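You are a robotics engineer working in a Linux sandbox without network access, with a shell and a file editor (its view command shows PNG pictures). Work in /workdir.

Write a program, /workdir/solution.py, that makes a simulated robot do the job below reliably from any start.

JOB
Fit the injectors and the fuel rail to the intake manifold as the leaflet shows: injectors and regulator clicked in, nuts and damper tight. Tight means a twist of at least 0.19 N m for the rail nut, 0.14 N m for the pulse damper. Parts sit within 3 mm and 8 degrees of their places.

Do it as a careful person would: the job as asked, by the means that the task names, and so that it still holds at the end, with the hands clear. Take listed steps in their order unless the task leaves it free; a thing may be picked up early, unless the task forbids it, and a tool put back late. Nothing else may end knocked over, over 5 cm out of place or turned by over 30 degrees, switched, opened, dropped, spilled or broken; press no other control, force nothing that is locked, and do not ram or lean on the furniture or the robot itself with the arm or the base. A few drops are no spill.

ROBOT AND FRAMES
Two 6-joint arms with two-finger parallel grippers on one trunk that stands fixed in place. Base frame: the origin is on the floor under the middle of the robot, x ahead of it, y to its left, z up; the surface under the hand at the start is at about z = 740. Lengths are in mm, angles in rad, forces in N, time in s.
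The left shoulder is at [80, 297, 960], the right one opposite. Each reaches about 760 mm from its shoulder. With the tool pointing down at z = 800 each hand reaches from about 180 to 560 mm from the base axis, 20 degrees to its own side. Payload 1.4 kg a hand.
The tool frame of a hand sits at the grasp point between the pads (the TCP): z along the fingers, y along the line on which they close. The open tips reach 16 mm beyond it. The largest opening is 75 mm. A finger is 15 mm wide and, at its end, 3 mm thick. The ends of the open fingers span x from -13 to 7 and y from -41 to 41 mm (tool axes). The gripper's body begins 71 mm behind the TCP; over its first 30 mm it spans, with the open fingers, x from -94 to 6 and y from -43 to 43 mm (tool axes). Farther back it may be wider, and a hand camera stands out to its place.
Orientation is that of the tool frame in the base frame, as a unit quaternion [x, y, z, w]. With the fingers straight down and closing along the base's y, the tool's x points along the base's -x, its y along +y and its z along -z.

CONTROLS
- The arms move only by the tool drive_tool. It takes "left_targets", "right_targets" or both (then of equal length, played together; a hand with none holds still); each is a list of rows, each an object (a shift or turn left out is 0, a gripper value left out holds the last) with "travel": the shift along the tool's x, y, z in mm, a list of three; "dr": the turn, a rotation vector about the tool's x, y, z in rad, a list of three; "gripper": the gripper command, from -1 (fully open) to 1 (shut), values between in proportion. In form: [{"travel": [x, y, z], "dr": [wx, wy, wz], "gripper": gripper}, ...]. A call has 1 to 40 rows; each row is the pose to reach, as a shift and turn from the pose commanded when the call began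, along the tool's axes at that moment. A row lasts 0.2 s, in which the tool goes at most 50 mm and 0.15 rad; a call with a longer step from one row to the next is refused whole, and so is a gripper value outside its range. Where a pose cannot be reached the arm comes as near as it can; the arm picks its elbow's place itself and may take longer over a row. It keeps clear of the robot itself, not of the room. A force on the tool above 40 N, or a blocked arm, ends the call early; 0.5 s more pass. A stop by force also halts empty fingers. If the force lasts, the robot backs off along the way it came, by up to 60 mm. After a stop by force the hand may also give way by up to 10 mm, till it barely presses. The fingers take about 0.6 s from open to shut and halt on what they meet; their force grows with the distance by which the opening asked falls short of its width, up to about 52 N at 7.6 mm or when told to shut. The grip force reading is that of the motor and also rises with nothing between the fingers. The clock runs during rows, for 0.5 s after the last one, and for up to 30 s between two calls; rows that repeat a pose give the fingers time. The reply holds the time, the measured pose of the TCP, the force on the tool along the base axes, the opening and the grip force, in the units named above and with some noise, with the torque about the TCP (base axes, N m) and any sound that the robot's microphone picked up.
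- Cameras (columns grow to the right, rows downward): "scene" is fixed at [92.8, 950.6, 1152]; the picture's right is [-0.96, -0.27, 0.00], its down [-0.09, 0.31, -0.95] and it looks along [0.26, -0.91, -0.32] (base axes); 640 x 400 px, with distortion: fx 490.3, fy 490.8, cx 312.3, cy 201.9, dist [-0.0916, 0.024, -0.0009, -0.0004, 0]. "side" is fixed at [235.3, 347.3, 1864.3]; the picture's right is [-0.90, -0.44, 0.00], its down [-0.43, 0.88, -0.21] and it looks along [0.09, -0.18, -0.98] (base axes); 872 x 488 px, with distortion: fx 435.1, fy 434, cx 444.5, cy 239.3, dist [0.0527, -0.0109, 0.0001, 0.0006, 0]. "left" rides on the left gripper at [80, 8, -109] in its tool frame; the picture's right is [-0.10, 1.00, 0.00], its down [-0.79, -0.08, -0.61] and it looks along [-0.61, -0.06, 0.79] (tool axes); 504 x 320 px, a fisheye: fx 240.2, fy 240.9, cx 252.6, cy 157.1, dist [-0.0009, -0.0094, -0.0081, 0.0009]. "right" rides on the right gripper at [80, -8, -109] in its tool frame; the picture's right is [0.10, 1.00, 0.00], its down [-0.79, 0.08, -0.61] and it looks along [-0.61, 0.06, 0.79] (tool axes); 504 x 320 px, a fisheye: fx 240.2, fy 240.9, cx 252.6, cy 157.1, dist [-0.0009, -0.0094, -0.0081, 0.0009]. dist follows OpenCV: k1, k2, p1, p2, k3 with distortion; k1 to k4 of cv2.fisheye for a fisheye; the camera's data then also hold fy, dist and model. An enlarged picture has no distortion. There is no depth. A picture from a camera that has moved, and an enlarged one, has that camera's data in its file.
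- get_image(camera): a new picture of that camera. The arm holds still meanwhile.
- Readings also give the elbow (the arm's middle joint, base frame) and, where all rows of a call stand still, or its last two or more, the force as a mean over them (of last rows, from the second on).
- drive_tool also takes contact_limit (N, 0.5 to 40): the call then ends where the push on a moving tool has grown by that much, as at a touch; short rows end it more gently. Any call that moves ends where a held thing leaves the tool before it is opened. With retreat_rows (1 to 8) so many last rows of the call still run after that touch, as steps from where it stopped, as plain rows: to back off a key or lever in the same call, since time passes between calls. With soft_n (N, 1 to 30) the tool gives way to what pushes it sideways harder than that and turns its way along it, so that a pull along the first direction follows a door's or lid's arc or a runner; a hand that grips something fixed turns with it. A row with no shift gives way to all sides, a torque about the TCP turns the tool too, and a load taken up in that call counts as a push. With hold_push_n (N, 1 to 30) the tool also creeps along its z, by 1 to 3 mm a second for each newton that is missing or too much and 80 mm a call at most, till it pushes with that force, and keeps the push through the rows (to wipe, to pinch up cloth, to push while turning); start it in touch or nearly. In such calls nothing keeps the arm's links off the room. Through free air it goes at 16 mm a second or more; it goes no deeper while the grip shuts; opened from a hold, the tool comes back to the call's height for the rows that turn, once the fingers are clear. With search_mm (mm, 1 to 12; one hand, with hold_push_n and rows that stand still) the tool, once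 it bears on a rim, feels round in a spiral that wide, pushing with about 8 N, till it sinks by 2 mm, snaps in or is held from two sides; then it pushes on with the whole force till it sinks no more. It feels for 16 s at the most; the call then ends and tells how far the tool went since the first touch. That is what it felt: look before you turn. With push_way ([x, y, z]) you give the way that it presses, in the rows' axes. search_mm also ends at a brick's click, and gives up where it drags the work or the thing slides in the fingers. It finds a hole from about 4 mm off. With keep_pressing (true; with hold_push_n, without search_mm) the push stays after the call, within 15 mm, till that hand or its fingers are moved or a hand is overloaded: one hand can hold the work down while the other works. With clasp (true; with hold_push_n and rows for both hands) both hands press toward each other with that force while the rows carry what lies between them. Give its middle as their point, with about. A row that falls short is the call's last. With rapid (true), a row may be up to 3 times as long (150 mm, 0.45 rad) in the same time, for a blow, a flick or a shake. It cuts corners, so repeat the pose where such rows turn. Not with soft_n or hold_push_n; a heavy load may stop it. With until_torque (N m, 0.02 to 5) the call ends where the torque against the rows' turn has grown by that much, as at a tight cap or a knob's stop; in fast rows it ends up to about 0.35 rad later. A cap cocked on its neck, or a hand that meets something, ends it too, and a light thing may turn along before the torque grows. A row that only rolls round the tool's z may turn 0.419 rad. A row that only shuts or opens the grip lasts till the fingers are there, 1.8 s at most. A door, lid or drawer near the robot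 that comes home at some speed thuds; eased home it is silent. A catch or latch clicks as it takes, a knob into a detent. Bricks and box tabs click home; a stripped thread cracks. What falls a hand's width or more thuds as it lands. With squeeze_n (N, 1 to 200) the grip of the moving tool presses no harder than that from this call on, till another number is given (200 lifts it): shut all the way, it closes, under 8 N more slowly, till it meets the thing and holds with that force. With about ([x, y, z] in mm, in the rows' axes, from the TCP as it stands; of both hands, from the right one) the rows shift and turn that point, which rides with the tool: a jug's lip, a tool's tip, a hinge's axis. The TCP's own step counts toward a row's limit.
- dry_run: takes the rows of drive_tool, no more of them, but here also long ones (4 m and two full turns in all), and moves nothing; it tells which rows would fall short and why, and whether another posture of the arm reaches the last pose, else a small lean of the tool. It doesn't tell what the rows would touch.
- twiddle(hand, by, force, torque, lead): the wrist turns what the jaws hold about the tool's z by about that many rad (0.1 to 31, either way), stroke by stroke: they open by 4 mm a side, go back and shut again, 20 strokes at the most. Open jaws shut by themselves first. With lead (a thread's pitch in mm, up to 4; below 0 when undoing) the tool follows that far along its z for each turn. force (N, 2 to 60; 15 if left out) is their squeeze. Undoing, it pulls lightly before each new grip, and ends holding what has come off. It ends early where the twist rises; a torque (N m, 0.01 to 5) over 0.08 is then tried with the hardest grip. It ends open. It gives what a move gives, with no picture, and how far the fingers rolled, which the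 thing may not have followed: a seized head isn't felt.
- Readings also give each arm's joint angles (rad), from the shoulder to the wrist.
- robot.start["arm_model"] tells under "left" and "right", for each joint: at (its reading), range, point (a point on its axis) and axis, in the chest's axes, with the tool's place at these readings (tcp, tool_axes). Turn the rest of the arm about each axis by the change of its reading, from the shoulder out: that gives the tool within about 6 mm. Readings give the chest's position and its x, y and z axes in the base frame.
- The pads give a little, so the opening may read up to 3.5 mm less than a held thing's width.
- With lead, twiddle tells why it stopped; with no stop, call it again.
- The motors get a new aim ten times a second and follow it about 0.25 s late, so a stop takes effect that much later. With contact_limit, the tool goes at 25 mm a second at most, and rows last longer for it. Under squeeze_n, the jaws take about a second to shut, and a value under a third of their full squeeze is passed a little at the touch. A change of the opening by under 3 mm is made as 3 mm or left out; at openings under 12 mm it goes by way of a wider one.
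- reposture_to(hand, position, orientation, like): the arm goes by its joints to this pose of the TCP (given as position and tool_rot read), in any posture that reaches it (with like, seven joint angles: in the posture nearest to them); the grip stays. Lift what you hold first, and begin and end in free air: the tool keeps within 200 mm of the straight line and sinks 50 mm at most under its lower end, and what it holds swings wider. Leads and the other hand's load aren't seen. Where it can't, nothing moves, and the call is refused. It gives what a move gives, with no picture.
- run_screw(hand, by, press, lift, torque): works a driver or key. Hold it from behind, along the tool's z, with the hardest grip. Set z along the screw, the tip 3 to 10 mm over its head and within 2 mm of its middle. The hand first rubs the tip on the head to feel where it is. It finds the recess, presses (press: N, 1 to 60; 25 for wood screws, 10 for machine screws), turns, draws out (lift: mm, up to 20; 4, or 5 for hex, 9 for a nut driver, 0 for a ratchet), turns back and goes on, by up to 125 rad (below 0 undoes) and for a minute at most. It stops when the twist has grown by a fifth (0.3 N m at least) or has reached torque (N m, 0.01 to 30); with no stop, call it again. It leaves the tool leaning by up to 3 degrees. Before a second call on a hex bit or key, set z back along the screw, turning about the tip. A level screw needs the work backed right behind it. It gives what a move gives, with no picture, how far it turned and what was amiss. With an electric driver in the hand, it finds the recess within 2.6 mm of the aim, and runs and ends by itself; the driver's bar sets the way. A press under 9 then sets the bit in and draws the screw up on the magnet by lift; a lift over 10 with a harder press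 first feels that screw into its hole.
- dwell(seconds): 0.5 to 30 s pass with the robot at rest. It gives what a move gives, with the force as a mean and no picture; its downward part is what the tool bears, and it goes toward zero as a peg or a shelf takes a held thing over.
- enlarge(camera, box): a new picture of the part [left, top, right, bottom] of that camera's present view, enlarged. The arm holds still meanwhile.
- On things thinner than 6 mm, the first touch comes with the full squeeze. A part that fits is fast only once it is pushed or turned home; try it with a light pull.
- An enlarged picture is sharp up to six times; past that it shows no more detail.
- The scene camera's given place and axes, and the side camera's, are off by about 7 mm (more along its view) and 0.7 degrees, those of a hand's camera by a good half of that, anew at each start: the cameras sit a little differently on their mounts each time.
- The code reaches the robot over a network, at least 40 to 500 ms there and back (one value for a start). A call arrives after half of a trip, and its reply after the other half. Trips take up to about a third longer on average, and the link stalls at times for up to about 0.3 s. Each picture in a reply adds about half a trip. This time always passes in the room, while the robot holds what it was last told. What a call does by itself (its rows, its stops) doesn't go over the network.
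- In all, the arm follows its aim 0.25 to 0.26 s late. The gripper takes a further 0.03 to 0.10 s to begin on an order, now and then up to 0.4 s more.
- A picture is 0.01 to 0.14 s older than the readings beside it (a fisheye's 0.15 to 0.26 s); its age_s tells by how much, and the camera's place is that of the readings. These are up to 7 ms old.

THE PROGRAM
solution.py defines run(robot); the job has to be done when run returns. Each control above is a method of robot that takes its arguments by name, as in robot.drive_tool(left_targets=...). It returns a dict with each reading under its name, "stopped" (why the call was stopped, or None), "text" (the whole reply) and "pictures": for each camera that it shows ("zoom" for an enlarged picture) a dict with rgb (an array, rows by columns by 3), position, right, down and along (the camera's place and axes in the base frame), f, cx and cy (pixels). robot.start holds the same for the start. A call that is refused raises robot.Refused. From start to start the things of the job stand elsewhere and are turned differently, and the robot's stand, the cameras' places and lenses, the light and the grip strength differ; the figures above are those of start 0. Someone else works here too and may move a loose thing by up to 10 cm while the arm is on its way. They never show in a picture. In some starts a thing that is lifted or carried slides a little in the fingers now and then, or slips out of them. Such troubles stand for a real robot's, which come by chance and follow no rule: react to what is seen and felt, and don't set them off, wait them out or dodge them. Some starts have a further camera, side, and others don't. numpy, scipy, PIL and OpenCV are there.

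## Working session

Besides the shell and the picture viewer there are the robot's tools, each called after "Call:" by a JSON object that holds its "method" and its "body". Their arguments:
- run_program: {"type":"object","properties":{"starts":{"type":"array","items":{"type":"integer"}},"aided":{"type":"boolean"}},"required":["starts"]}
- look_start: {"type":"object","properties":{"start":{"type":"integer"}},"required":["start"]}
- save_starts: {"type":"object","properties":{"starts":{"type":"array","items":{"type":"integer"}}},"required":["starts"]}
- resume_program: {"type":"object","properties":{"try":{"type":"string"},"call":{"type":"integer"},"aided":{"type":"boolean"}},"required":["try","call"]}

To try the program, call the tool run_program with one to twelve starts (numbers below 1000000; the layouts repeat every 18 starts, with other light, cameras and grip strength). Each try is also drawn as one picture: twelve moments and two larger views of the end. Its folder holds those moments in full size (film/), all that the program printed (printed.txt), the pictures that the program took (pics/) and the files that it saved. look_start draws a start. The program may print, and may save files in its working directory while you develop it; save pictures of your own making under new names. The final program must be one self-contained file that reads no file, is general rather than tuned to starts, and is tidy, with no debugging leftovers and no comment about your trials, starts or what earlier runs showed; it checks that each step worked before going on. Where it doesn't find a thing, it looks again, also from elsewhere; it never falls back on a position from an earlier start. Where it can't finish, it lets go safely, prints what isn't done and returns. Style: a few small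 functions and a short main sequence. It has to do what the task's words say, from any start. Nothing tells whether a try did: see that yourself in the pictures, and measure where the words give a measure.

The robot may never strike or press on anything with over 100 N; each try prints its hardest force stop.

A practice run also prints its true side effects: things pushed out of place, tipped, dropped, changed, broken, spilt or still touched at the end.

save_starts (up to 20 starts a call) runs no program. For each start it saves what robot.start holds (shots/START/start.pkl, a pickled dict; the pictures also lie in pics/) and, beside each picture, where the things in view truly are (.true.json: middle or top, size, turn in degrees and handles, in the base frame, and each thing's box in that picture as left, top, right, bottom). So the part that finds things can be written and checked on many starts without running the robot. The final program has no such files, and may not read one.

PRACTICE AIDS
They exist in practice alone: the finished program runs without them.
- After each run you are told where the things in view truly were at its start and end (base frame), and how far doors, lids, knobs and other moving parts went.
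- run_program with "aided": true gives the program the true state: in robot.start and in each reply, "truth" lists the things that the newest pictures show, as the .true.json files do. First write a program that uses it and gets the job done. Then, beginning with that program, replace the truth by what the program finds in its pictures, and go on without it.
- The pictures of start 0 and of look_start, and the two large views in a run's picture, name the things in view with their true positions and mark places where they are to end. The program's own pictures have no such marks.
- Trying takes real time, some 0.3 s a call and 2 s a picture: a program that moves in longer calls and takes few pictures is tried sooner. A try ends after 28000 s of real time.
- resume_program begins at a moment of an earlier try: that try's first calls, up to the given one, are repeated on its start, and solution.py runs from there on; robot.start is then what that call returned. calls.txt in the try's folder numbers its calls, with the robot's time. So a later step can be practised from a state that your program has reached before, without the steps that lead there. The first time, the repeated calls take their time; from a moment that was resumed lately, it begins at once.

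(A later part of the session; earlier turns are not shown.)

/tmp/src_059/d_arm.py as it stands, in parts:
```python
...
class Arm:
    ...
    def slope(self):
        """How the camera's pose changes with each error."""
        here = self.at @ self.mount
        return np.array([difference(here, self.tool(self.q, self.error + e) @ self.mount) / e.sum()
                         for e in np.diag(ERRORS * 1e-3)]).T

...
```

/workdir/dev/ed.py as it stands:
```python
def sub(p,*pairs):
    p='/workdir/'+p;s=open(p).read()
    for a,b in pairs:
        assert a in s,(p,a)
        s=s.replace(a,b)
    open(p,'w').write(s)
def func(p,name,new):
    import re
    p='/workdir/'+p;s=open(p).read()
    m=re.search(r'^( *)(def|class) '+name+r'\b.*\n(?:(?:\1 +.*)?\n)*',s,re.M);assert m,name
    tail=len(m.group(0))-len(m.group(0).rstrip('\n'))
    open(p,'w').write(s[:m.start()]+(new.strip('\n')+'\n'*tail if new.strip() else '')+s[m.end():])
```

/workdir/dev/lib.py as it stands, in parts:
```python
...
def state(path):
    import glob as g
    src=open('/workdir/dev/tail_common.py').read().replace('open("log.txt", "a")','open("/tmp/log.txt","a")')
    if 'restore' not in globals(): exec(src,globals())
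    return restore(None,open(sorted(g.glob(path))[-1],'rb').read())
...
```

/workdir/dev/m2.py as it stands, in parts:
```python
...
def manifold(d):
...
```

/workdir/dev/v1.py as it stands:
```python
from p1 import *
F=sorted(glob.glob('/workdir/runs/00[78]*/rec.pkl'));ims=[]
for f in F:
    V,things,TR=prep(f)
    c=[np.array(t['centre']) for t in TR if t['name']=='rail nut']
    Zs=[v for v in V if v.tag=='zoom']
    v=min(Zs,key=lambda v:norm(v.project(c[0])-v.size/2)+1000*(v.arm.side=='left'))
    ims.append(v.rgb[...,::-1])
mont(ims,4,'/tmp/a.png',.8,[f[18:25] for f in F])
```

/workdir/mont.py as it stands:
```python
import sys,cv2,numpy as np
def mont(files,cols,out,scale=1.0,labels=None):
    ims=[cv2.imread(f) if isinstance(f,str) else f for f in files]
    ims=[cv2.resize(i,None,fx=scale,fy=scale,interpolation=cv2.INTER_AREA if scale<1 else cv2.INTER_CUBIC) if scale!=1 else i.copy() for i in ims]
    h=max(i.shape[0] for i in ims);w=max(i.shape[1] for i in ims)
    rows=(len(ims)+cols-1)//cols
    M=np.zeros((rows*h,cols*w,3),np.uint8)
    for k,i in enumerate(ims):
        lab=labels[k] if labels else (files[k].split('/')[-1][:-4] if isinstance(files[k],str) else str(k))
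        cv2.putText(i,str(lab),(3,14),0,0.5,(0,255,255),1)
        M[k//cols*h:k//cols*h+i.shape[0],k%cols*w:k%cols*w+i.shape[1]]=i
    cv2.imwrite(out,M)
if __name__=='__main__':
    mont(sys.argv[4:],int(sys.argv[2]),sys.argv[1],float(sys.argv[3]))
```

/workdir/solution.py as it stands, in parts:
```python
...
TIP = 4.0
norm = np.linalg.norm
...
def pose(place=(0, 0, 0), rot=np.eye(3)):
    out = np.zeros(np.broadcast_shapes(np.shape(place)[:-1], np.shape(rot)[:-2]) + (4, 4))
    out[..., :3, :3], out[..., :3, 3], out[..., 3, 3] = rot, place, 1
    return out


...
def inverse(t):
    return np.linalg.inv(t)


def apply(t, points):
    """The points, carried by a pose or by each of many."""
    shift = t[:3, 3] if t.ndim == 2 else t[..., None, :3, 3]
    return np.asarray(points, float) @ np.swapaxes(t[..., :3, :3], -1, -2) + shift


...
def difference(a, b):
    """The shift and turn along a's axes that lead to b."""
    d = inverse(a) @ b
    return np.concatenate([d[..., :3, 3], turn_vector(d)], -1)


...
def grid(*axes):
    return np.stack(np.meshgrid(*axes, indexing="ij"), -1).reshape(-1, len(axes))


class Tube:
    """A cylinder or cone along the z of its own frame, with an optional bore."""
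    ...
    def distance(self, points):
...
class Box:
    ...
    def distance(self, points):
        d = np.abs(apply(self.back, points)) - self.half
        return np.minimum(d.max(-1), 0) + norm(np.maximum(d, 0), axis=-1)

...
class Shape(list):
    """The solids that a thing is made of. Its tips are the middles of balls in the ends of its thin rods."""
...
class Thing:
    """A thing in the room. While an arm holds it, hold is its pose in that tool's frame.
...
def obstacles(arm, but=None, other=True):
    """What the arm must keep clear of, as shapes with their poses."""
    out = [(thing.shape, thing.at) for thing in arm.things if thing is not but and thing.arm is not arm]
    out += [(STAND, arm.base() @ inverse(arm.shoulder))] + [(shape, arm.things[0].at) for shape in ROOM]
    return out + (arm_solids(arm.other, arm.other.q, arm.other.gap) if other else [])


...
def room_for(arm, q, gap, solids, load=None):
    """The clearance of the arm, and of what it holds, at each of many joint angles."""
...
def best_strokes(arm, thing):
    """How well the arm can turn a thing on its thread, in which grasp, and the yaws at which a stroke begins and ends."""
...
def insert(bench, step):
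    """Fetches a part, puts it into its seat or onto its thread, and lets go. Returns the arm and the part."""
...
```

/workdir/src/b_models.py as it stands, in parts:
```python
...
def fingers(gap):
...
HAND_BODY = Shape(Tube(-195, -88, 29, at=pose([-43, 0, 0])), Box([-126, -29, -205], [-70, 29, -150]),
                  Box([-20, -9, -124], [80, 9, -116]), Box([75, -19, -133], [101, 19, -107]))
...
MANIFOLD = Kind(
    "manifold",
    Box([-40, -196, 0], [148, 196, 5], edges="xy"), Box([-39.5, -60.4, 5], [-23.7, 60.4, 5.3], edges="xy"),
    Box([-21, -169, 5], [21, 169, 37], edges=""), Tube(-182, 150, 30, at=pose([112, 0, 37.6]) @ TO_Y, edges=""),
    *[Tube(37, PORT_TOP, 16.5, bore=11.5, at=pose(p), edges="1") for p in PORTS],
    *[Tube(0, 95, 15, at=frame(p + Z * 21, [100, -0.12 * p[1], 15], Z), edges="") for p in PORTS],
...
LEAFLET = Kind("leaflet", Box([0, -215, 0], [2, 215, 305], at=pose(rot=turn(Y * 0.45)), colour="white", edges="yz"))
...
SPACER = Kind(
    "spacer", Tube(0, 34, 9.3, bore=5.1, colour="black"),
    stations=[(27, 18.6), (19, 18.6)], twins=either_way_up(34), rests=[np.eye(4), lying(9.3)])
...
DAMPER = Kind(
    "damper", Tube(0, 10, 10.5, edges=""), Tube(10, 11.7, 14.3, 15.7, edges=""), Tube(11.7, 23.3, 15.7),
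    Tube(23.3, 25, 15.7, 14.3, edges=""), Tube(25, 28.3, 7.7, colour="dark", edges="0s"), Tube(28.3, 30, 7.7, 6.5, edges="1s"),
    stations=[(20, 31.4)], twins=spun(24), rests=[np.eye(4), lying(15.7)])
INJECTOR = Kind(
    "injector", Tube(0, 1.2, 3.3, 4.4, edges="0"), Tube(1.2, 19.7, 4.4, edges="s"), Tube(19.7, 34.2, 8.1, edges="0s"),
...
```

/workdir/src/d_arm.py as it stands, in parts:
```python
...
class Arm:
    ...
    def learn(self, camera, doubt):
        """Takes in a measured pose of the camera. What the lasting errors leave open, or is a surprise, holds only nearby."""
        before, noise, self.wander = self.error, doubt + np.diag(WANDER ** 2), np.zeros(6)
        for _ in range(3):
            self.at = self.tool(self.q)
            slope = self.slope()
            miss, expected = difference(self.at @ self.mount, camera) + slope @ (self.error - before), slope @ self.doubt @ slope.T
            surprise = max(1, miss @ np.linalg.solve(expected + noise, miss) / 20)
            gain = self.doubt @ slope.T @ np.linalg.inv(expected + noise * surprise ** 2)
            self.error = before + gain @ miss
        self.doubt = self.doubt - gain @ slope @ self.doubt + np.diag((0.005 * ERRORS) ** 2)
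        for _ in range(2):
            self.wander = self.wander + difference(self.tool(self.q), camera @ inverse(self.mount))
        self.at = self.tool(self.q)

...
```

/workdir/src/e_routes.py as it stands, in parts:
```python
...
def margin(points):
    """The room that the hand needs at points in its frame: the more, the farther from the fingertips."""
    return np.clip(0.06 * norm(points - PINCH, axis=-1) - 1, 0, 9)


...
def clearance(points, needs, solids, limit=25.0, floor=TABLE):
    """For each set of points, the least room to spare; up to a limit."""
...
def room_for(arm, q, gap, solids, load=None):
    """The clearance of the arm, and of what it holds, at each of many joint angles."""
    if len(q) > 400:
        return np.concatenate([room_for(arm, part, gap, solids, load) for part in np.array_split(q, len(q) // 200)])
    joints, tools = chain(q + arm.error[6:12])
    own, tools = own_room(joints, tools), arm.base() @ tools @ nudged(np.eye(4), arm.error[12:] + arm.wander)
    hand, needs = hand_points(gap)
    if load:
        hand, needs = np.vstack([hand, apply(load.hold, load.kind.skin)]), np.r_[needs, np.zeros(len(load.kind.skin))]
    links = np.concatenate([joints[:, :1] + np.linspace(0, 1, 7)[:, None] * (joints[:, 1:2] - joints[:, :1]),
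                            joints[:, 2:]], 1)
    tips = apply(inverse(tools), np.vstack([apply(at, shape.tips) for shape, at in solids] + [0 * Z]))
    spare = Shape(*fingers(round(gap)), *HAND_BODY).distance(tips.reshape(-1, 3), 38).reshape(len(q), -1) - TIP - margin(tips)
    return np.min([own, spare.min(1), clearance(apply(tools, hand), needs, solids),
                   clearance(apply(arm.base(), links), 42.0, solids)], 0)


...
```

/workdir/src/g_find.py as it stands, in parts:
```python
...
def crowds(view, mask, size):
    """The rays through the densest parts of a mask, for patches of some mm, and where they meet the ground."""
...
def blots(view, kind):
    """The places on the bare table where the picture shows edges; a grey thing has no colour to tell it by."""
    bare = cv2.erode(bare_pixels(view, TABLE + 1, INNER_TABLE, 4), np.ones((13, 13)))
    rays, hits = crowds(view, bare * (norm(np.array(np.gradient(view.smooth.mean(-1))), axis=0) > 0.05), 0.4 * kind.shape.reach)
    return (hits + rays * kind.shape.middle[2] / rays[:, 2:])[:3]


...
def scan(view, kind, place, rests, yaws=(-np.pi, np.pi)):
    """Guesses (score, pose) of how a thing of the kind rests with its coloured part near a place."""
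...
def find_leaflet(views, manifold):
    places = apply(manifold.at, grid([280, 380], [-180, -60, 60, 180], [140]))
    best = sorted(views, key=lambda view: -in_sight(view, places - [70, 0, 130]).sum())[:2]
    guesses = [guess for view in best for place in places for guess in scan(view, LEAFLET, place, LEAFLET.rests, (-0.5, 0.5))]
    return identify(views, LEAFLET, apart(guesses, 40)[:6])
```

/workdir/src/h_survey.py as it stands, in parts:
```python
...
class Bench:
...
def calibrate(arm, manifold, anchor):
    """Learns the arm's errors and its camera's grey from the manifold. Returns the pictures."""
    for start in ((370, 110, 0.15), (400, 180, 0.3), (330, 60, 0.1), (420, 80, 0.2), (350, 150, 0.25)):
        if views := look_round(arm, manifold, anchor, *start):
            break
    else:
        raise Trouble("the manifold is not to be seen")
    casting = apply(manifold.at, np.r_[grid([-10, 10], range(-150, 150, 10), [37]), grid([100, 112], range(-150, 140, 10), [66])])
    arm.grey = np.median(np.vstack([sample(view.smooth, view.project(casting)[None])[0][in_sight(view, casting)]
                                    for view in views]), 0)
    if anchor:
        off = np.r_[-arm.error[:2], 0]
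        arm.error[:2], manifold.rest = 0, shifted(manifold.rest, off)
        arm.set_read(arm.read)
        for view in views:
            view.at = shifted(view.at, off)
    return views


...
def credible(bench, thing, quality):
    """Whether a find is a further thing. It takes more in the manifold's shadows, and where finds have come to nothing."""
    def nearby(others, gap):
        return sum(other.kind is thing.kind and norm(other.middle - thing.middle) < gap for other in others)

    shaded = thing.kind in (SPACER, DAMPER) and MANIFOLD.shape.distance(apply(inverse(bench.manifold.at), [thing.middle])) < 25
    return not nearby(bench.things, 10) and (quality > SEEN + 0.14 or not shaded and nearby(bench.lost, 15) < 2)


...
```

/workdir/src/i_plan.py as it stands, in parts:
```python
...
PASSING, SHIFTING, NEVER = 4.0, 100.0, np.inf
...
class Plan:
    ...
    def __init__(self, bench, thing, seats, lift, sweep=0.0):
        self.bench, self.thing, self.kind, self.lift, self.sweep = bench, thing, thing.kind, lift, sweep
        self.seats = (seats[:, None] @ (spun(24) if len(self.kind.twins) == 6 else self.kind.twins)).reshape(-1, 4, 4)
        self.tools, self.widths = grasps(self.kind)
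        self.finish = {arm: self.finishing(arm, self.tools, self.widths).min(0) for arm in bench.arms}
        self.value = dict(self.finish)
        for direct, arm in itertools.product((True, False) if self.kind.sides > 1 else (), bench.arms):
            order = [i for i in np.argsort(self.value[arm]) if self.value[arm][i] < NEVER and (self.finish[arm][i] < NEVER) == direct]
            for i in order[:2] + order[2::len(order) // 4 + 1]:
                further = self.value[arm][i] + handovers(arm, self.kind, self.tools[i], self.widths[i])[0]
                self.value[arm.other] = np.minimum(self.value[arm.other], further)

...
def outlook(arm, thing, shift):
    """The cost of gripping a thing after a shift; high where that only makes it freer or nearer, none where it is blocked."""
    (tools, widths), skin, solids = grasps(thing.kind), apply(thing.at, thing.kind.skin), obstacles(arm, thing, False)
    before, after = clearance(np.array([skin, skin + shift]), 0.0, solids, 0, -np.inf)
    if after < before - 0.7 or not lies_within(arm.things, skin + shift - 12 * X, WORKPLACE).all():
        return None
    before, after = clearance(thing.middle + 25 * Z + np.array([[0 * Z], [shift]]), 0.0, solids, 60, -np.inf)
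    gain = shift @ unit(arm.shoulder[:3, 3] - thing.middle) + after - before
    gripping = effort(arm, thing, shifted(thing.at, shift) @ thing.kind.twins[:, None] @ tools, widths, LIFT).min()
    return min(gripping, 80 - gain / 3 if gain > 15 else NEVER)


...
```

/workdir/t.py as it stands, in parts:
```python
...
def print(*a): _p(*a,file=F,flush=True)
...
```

```bash
cd /workdir; cat > /tmp/t1.py <<'EOF'
import sys
sys.path.insert(0,'dev')
from ed import sub
sub('src/b_models.py',
 ('''    Tube(23.3, 25, 15.7, 14.3, edges=""), Tube(25, 28.3, 7.7, colour="dark", edges="0s"), Tube(28.3, 30, 7.7, 6.5, edges="1s"),
''','''    Tube(23.3, 25, 15.7, 14.3, edges=""), Tube(25, 28.3, 7.7, colour="dark", edges="0s"),
    Tube(28.3, 30, 7.7, 6.5, edges="1s"),
'''))
sub('src/d_arm.py',
 ('''        """Takes in a measured pose of the camera. What the lasting errors leave open, or is a surprise, holds only nearby."""
''','''        """Takes in a measured pose of the camera. What the lasting errors do not explain holds only nearby."""
'''),
 ('''            miss, expected = difference(self.at @ self.mount, camera) + slope @ (self.error - before), slope @ self.doubt @ slope.T
''','''            miss = difference(self.at @ self.mount, camera) + slope @ (self.error - before)
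            expected = slope @ self.doubt @ slope.T
'''))
sub('src/e_routes.py',
 ('''    spare = Shape(*fingers(round(gap)), *HAND_BODY).distance(tips.reshape(-1, 3), 38).reshape(len(q), -1) - TIP - margin(tips)
    return np.min([own, spare.min(1), clearance(apply(tools, hand), needs, solids),
''','''    spare = Shape(*fingers(round(gap)), *HAND_BODY).distance(tips.reshape(-1, 3), 38).reshape(tips.shape[:2])
    return np.min([own, (spare - TIP - margin(tips)).min(1), clearance(apply(tools, hand), needs, solids),
'''))
sub('src/g_find.py',
 ('''    rays, hits = crowds(view, bare * (norm(np.array(np.gradient(view.smooth.mean(-1))), axis=0) > 0.05), 0.4 * kind.shape.reach)
''','''    edges = norm(np.array(np.gradient(view.smooth.mean(-1))), axis=0) > 0.05
    rays, hits = crowds(view, bare * edges, 0.4 * kind.shape.reach)
'''),
 ('''    guesses = [guess for view in best for place in places for guess in scan(view, LEAFLET, place, LEAFLET.rests, (-0.5, 0.5))]
''','''    guesses = [guess for view, place in itertools.product(best, places)
               for guess in scan(view, LEAFLET, place, LEAFLET.rests, (-0.5, 0.5))]
'''))
sub('src/h_survey.py',
 ('''    casting = apply(manifold.at, np.r_[grid([-10, 10], range(-150, 150, 10), [37]), grid([100, 112], range(-150, 140, 10), [66])])
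''','''    casting = apply(manifold.at, np.r_[grid([-10, 10], range(-150, 150, 10), [37]),
                                       grid([100, 112], range(-150, 140, 10), [66])])
'''),
 ('''    shaded = thing.kind in (SPACER, DAMPER) and MANIFOLD.shape.distance(apply(inverse(bench.manifold.at), [thing.middle])) < 25
''','''    aloof = MANIFOLD.shape.distance(apply(inverse(bench.manifold.at), [thing.middle]))
    shaded = thing.kind in (SPACER, DAMPER) and aloof < 25
'''))
sub('src/i_plan.py',
 ('''            order = [i for i in np.argsort(self.value[arm]) if self.value[arm][i] < NEVER and (self.finish[arm][i] < NEVER) == direct]
''','''            wanted = (self.value[arm] < NEVER) & ((self.finish[arm] < NEVER) == direct)
            order = [i for i in np.argsort(self.value[arm]) if wanted[i]]
'''),
 ('''    """The cost of gripping a thing after a shift; high where that only makes it freer or nearer, none where it is blocked."""
''','''    """The cost of gripping a thing after a shift; high where that only frees it or brings it nearer, None if blocked."""
'''))
EOF
python3 /tmp/t1.py && ./build.sh && awk 'length > 125 {print FILENAME": "FNR": "length}' src/*.py
cat > /tmp/unused.py <<'EOF'
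import ast,re,collections
src=open('/workdir/solution.py').read()
t=ast.parse(src)
names=collections.Counter(re.findall(r'[A-Za-z_]\w*',src))
for n in ast.walk(t):
    if isinstance(n,(ast.FunctionDef,ast.ClassDef)) and names[n.name]<2: print('unused def',n.name)
    if isinstance(n,ast.Name) and isinstance(n.ctx,ast.Store) and names[n.id]<2: print('unused name',n.id,n.lineno)
    if isinstance(n,ast.Attribute) and isinstance(n.ctx,ast.Store) and names[n.attr]<2: print('unused attr',n.attr,n.lineno)
for f in ast.walk(t):
    if isinstance(f,ast.FunctionDef):
        loads={n.id for n in ast.walk(f) if isinstance(n,ast.Name) and isinstance(n.ctx,ast.Load)}
        for n in ast.walk(f):
            if isinstance(n,ast.Name) and isinstance(n.ctx,ast.Store) and n.id not in loads and n.id!='_': print(f.name,'unused local',n.id)
        for a in f.args.args:
            if a.arg not in loads and a.arg!='self': print(f.name,'unused arg',a.arg)
top={n.name for n in t.body if isinstance(n,(ast.FunctionDef,ast.ClassDef))}
for f in ast.walk(t):
    if isinstance(f,ast.FunctionDef):
        st={n.id for n in ast.walk(f) if isinstance(n,ast.Name) and isinstance(n.ctx,ast.Store)}|{a.arg for a in f.args.args}
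        called={n.func.id for n in ast.walk(f) if isinstance(n,ast.Call) and isinstance(n.func,ast.Name)}
        for x in st&top&called: print(f.name,'shadows and calls',x)
EOF
python3 /tmp/unused.py; cat dev/lib.py | head -60; cat dev/trace.py | head -150
```

```text
2426 solution.py
outline unused arg eye
outline unused arg eye
import glob,pickle,sys,os,json
sys.path.insert(0,'/workdir')
from mont import mont
for f in sorted(glob.glob('/workdir/src/*.py')): exec(compile(open(f).read(),f,'exec'))
np.set_printoptions(suppress=True,precision=2,linewidth=170)
def draw(view,items,im=None,k=1,col=(0,255,255),step=1.0,screens=()):
    if im is None: im=cv2.resize(view.rgb[...,::-1],None,fx=k,fy=k,interpolation=cv2.INTER_CUBIC) if k!=1 else view.rgb[...,::-1].copy()
    for shape,T in items:
        o=Outline(view,shape,inverse(view.at)@T,[(s,inverse(view.at)@t) for s,t in screens],step)
        for p in (o.origin+.5)*k-.5:
            x,y=int(round(p[0])),int(round(p[1]))
            if 0<=y<im.shape[0] and 0<=x<im.shape[1]: im[y,x]=col
    return im
def tri(obs):
    A=np.zeros((3,3));b=np.zeros(3)
    for v,p in obs:
        r=v.rays([p])[0];M=np.eye(3)-np.outer(r,r);A+=M;b+=M@v.at[:3,3]
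    x=np.linalg.solve(A,b)
    return x,[round(float(norm(v.project(x)-p)),1) for v,p in obs]
class Bag: pass
def load_rec(path):
    rec,man,TR=pickle.load(open(path,'rb'));out=[]
    for r in rec:
        v=View.__new__(View);v.__dict__.update(r['d']);v.rgb=cv2.imdecode(r['rgb'],1)
        v.smooth=cv2.GaussianBlur(np.log(v.rgb.astype(np.float32)+12),(0,0),.8)
        v.tag=r['tag'];v.hand=[(fingers(round(r['gap'])),inverse(r['mount']))];v.arm=Bag();v.arm.side=r['side'];v.arm.things=[];v.arm.mount=r['mount'];v.arm.other=Bag();v.arm.other.at=r['other'];v.arm.other.gap=75
        out.append(v)
    return out,man,TR
def state(path):
    import glob as g
    src=open('/workdir/dev/tail_common.py').read().replace('open("log.txt", "a")','open("/tmp/log.txt","a")')
    if 'restore' not in globals(): exec(src,globals())
    return restore(None,open(sorted(g.glob(path))[-1],'rb').read())
def pic(path,arm):
    d=json.load(open(path.replace('.png','.json')));d['rgb']=cv2.imread(path)[...,::-1]
    view=View(d);arm.set_read(view.given@inverse(arm.given_mount))
    view.at,view.arm=arm.at@arm.mount,arm;view.hand=[(fingers(round(arm.gap)),inverse(arm.mount))]
    return view
def kv(run,n):
    b=state(f'{run}/kv/{n:04d}_m.pkl');i,vs=pickle.load(open(f'{run}/kv/{n:04d}_v.pkl','rb'));out=[]
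    for r in vs:
        v=View.__new__(View);v.__dict__.update(r['d']);v.rgb=cv2.imdecode(r['rgb'],1)
        v.smooth=cv2.GaussianBlur(np.log(v.rgb.astype(np.float32)+12),(0,0),.8)
        v.arm=b.arms[r['side']=='right'];v.hand=[(fingers(round(v.arm.gap)),inverse(v.arm.mount))];out.append(v)
    return b,(b.things[i] if i else None),out
def kvs(run): return sorted(int(os.path.basename(f)[:4]) for f in glob.glob(run+'/kv/*_v.pkl'))
DEG=np.array([1,1,1,57.3,57.3,57.3])
def picmap(run):
    calls=[int(l.split()[0]) for l in open(run+'/calls.txt') if l.split()[-1] in('get_image','enlarge')]
    fs=sorted((f for f in glob.glob(run+'/pics/*.png') if not os.path.basename(f).startswith('000_')),key=lambda f:int(os.path.basename(f).split('_')[0]))
    if len(calls)!=len(fs): print('picmap mismatch',len(calls),len(fs))
    return dict(zip(calls[len(calls)-len(fs):],fs))
B=[None];VW=[None]
def st(arm,tag=''):
    b=B[0];t=arm.load
    log('   ',tag,arm.side[0],'F',arm.force,'gap',arm.gap,('load '+rel(b,t.at)) if t else apply(inverse(b.manifold.at),apply(arm.at,PINCH)).round(1))
def tru(name):
    log('    truth',name,[(t['centre'],t['yaw'],t['tilt']) for t in (B[0].arms[0].robot.truth or []) if t['name']==name])
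def _ref(r,views,thing,*a,**k): VW[0]=(r[0],views)
traced('refine',_ref)
PRE=[None]
def _look(r,arm,thing,doubt):
    log('  look',arm.side,thing.kind.name,f'{VW[0][0]:.2f}','moved',(thing.middle-PRE[0]).round(1),rel(B[0],thing.at));snap(VW[0][1][-1],'look',[thing])
traced('look',_look,lambda arm,thing,d:PRE.__setitem__(0,thing.middle))
def _hold(r,arm):
    d=difference(PRE[0],arm.load.hold)*DEG;log('  hold',arm.side,f'{r or 0:.2f}',d.round(1),'gap',arm.gap);[snap(v,f'hold{i}') for i,v in enumerate(VW[0][1])]
traced('check_hold',_hold,lambda arm:PRE.__setitem__(0,arm.load.hold))
def _m0(views,thing=None,*a,**k): PRE[0]=({v.arm:v.arm.at for v in views},thing and thing.hold,time.time());dump(views,thing)
def _m1(r,views,thing=None,*a,**k):
    log('  measure',f'{r:.2f} {time.time()-PRE[0][2]:.1f}s',*[f'{a.side[0]}{(a.at[:3,3]-t[:3,3]).round(1)}' for a,t in PRE[0][0].items()],*([f'hold{(difference(PRE[0][1],thing.hold)*DEG).round(1)}'] if thing and thing.arm else []),rel(B[0],thing.at) if thing else '')
    [snap(v,f'm{i}') for i,v in enumerate(views) if v.model!='fisheye' or r<.5]
def dump(views,thing):
    os.makedirs('kv',exist_ok=True);save(B[0],'m','kv')
    pickle.dump((thing and B[0].things.index(thing),[dict(side=v.arm.side,rgb=cv2.imencode('.jpg',v.rgb,[cv2.IMWRITE_JPEG_QUALITY,97,cv2.IMWRITE_JPEG_SAMPLING_FACTOR,cv2.IMWRITE_JPEG_SAMPLING_FACTOR_444])[1],d={k:x for k,x in v.__dict__.items() if k not in('rgb','smooth','arm','hand')}) for v in views]),open(f'kv/{Counted.n:04d}_v.pkl','wb'))
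traced('measure',_m1,_m0)
def _gr(arm,thing,g,w):
    g=inverse(thing.kind.spine)@g;log('grip',arm.side,thing.kind.name,f'h{apply(g,PINCH)[2]:.0f} t{np.arccos(-g[2,2]):.2f}',rel(B[0],thing.at))
traced('grip',lambda r,arm,*a:st(arm,'gripped'),_gr)
def still(arm,n=3,**o):
    r=arm.robot.drive_tool(**{arm.side+'_targets':[{}]*n},**o);arm.note(r);return r
def way(arm): return (-arm.at[2,:3]).tolist()
_run=run
def run(robot):
    if 'BLOBS' in globals(): globals()['BLOB']=base64.b64decode(BLOBS[min(BLOBS,key=lambda t:abs(t-robot.start['time_s']))])
    robot=Counted(robot);bench=B[0]=restore(robot,BLOB) if 'BLOB' in globals() else Bench(robot)
    try: body(bench)
    except Exception: log(traceback.format_exc());print(traceback.format_exc()[-300:])
    save(bench,'end')
def see(arm,t,size=70):
    measure([v for a in (arm,arm.other) for v in pictures(a,apply(t.at,STUDS+Z*20) if t.kind is RAIL else [t.middle],size)],t)
TN={SEAL:'injector seal',INJECTOR:'fuel injector',SPACER:'rail spacer',RAIL:'fuel rail',NUT:'rail nut',REGULATOR:'pressure regulator',DAMPER:'pulse damper'}
def near(t):
    c=[x for x in (B[0].arms[0].robot.truth or []) if x['name']==TN[t.kind]]
    if not c: return ''
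    x=min(c,key=lambda x:norm(x['centre']-t.middle));return f"true {x['centre']} {x['yaw']} {x['tilt']}"
_follow=Arm.follow
def follow_(arm,*a,**k):
    try: _follow(arm,*a,**k)
    finally:
        if norm(arm.force)>13: st(arm,'FORCE')
Arm.follow=follow_
_push=Arm.push
def push_(arm,f,*a,**k):
    r=_push(arm,f,*a,**k)
    if f!=1: st(arm,f'push{f} {k or ""}')
    return r
Arm.push=push_
_press=Arm.press
def press_(arm,p,f):
    r=_press(arm,p,f);st(arm,f'press{f}');return r
Arm.press=press_
traced('swing',lambda r,arm,t,g,by,*a,**k:by>0 and log('    swing',f'{by:.2f}',bool(r),apply(inverse(B[0].manifold.at),apply(arm.at,PINCH)).round(1),'Mz',arm.moment[2],'gap',arm.gap,f'z {t.at[2,3]-740:.1f}',near(t)))
traced('tighten',lambda r,arm,t,tq,room:log('    tighten',r,f'{tq:.2f} {room:.2f}',arm.moment[2],arm.gap,near(t)))
traced('best_strokes',lambda r,arm,*a:log('  strokes',arm.side,f'{r[0]:.2f}',len(r)>1 and (f't{np.arccos(-r[1][2,2]):.2f}',np.round(r[2:],2))))
traced('is_seated',lambda r,e,t:log('  seated',r,near(t)))
traced('fit_part',lambda r,b,s:(save(b,s.kind.name),log('FITTED',s.kind.name,f'{b.arms[0].robot.t:.0f}s',usage())))
def _insp(r,bench,kind,place):
    log('inspect',kind.name,place.round(),f'{r[0]:.2f}',r[1] is not None and rel(bench,r[1]))
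    if r[1] is not None: snap(LAST[0],f'insp_{kind.name}_{r[0]:.2f}',[Thing(kind,r[1])])
LAST=[None]
traced('close_view',lambda r,*a:r and LAST.__setitem__(0,r))
traced('inspect',_insp)
traced('find_large',lambda r,v,k:log('large',k.name,f'{r[0]:.2f}',r[1] is not None and rel(B[0],r[1])))
traced('find_leaflet',lambda r,v,k:log('large leaflet',f'{r[0]:.2f}',r[1] is not None and rel(B[0],r[1])))
def _sv(r,b):
    log('SURVEY',{k.name:len(b.all(k)) for k in [*PARTS,*LARGE] if len(b.all(k))!=PARTS.get(k,1)},b.manifold.at[:3,3],usage());save(b,'survey')
traced('survey',_sv)
def _rc(b,t): log('TROUBLE',t,''.join(f' <{f.name}' for f in traceback.extract_tb(t.__traceback__)[::-1] if f.name!='g'));save(b,'trouble')
traced('recover',lambda r,*a:log('recovered',r),_rc)
traced('look_for',lambda *a:0,lambda b,k,n=None:log('LOOK_FOR',k.name,n))
traced('put_away',lambda *a:0,lambda b,a:log('PUT_AWAY',a.side))
traced('set_down',lambda *a:0,lambda a,p:log('SET_DOWN',a.side,rel(B[0],p)))
traced('press_flat',lambda *a:0,lambda a,p,o:log('PRESS_FLAT',a.side))
traced('twist_of',lambda r,*a:abs(r)>.05 and log('  TWIST',r))
traced('start_thread',lambda r,a:log('  thread',r,near(a.load)))
traced('line_up',lambda r,arm,*a:save(B[0],'lined'))
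traced('best_shove',lambda r,a,t:log('SHOVE',t.middle,r[0],r[2],a.load and 'with load'))
_shove=shove
def shove(a,t):
    try: _shove(a,t)
    finally: st(a,'shoved')
traced('ease_on',lambda r,arm,*a:log('  ease_on',r,near(arm.load)))
```

```bash
cd /workdir; cat > /tmp/t2.py <<'EOF'
exec(open('dev/lib.py').read())
b=state('runs/064_start90/st/*nut*')
a=b.arms[0]
print(room_for(a,np.zeros((0,6)),20,obstacles(a)))
print(room_for(a,a.q[None],20,obstacles(a)))
t=Thing(DAMPER,pose([900,700,900]))
print(best_strokes(b.arms[1],t)[0])
EOF
OMP_NUM_THREADS=1 python3 /tmp/t2.py; head -c 600 solution.py; tail -5 solution.py; md5sum solution.py; mkdir -p keep; cp solution.py keep/v1.py
```

```text
[]
[25.]
-inf
"""Fits seals, injectors, spacers, fuel rail, nuts, regulator and damper to the intake manifold.

Lengths are in mm, angles in rad, and poses are 4 x 4 matrices in the base frame.
"""
import contextlib
import functools
import itertools
import re

import cv2
import numpy as np
from scipy import ndimage
from scipy.spatial import ConvexHull
from scipy.spatial.transform import Rotation

# ---------------------------------------------------------------- geometry

X, Y, Z = np.eye(3)
TIP = 4.0
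norm = np.linalg.norm


def unit(v):
    v = np.asarray(v, float)
    return v / np.maximum(norm(v, axis=-1    except (Trouble, robot.Refused) as trouble:
        print(f"Stopped: {trouble}.")
    clear_hands(bench)
    left = ", ".join(step.kind.name for step in steps_left(bench))
    print(f"Not done: {left}." if left else "All parts are fitted.")
91b3d4f9e5ef9fa9820465be23897280  solution.py
```

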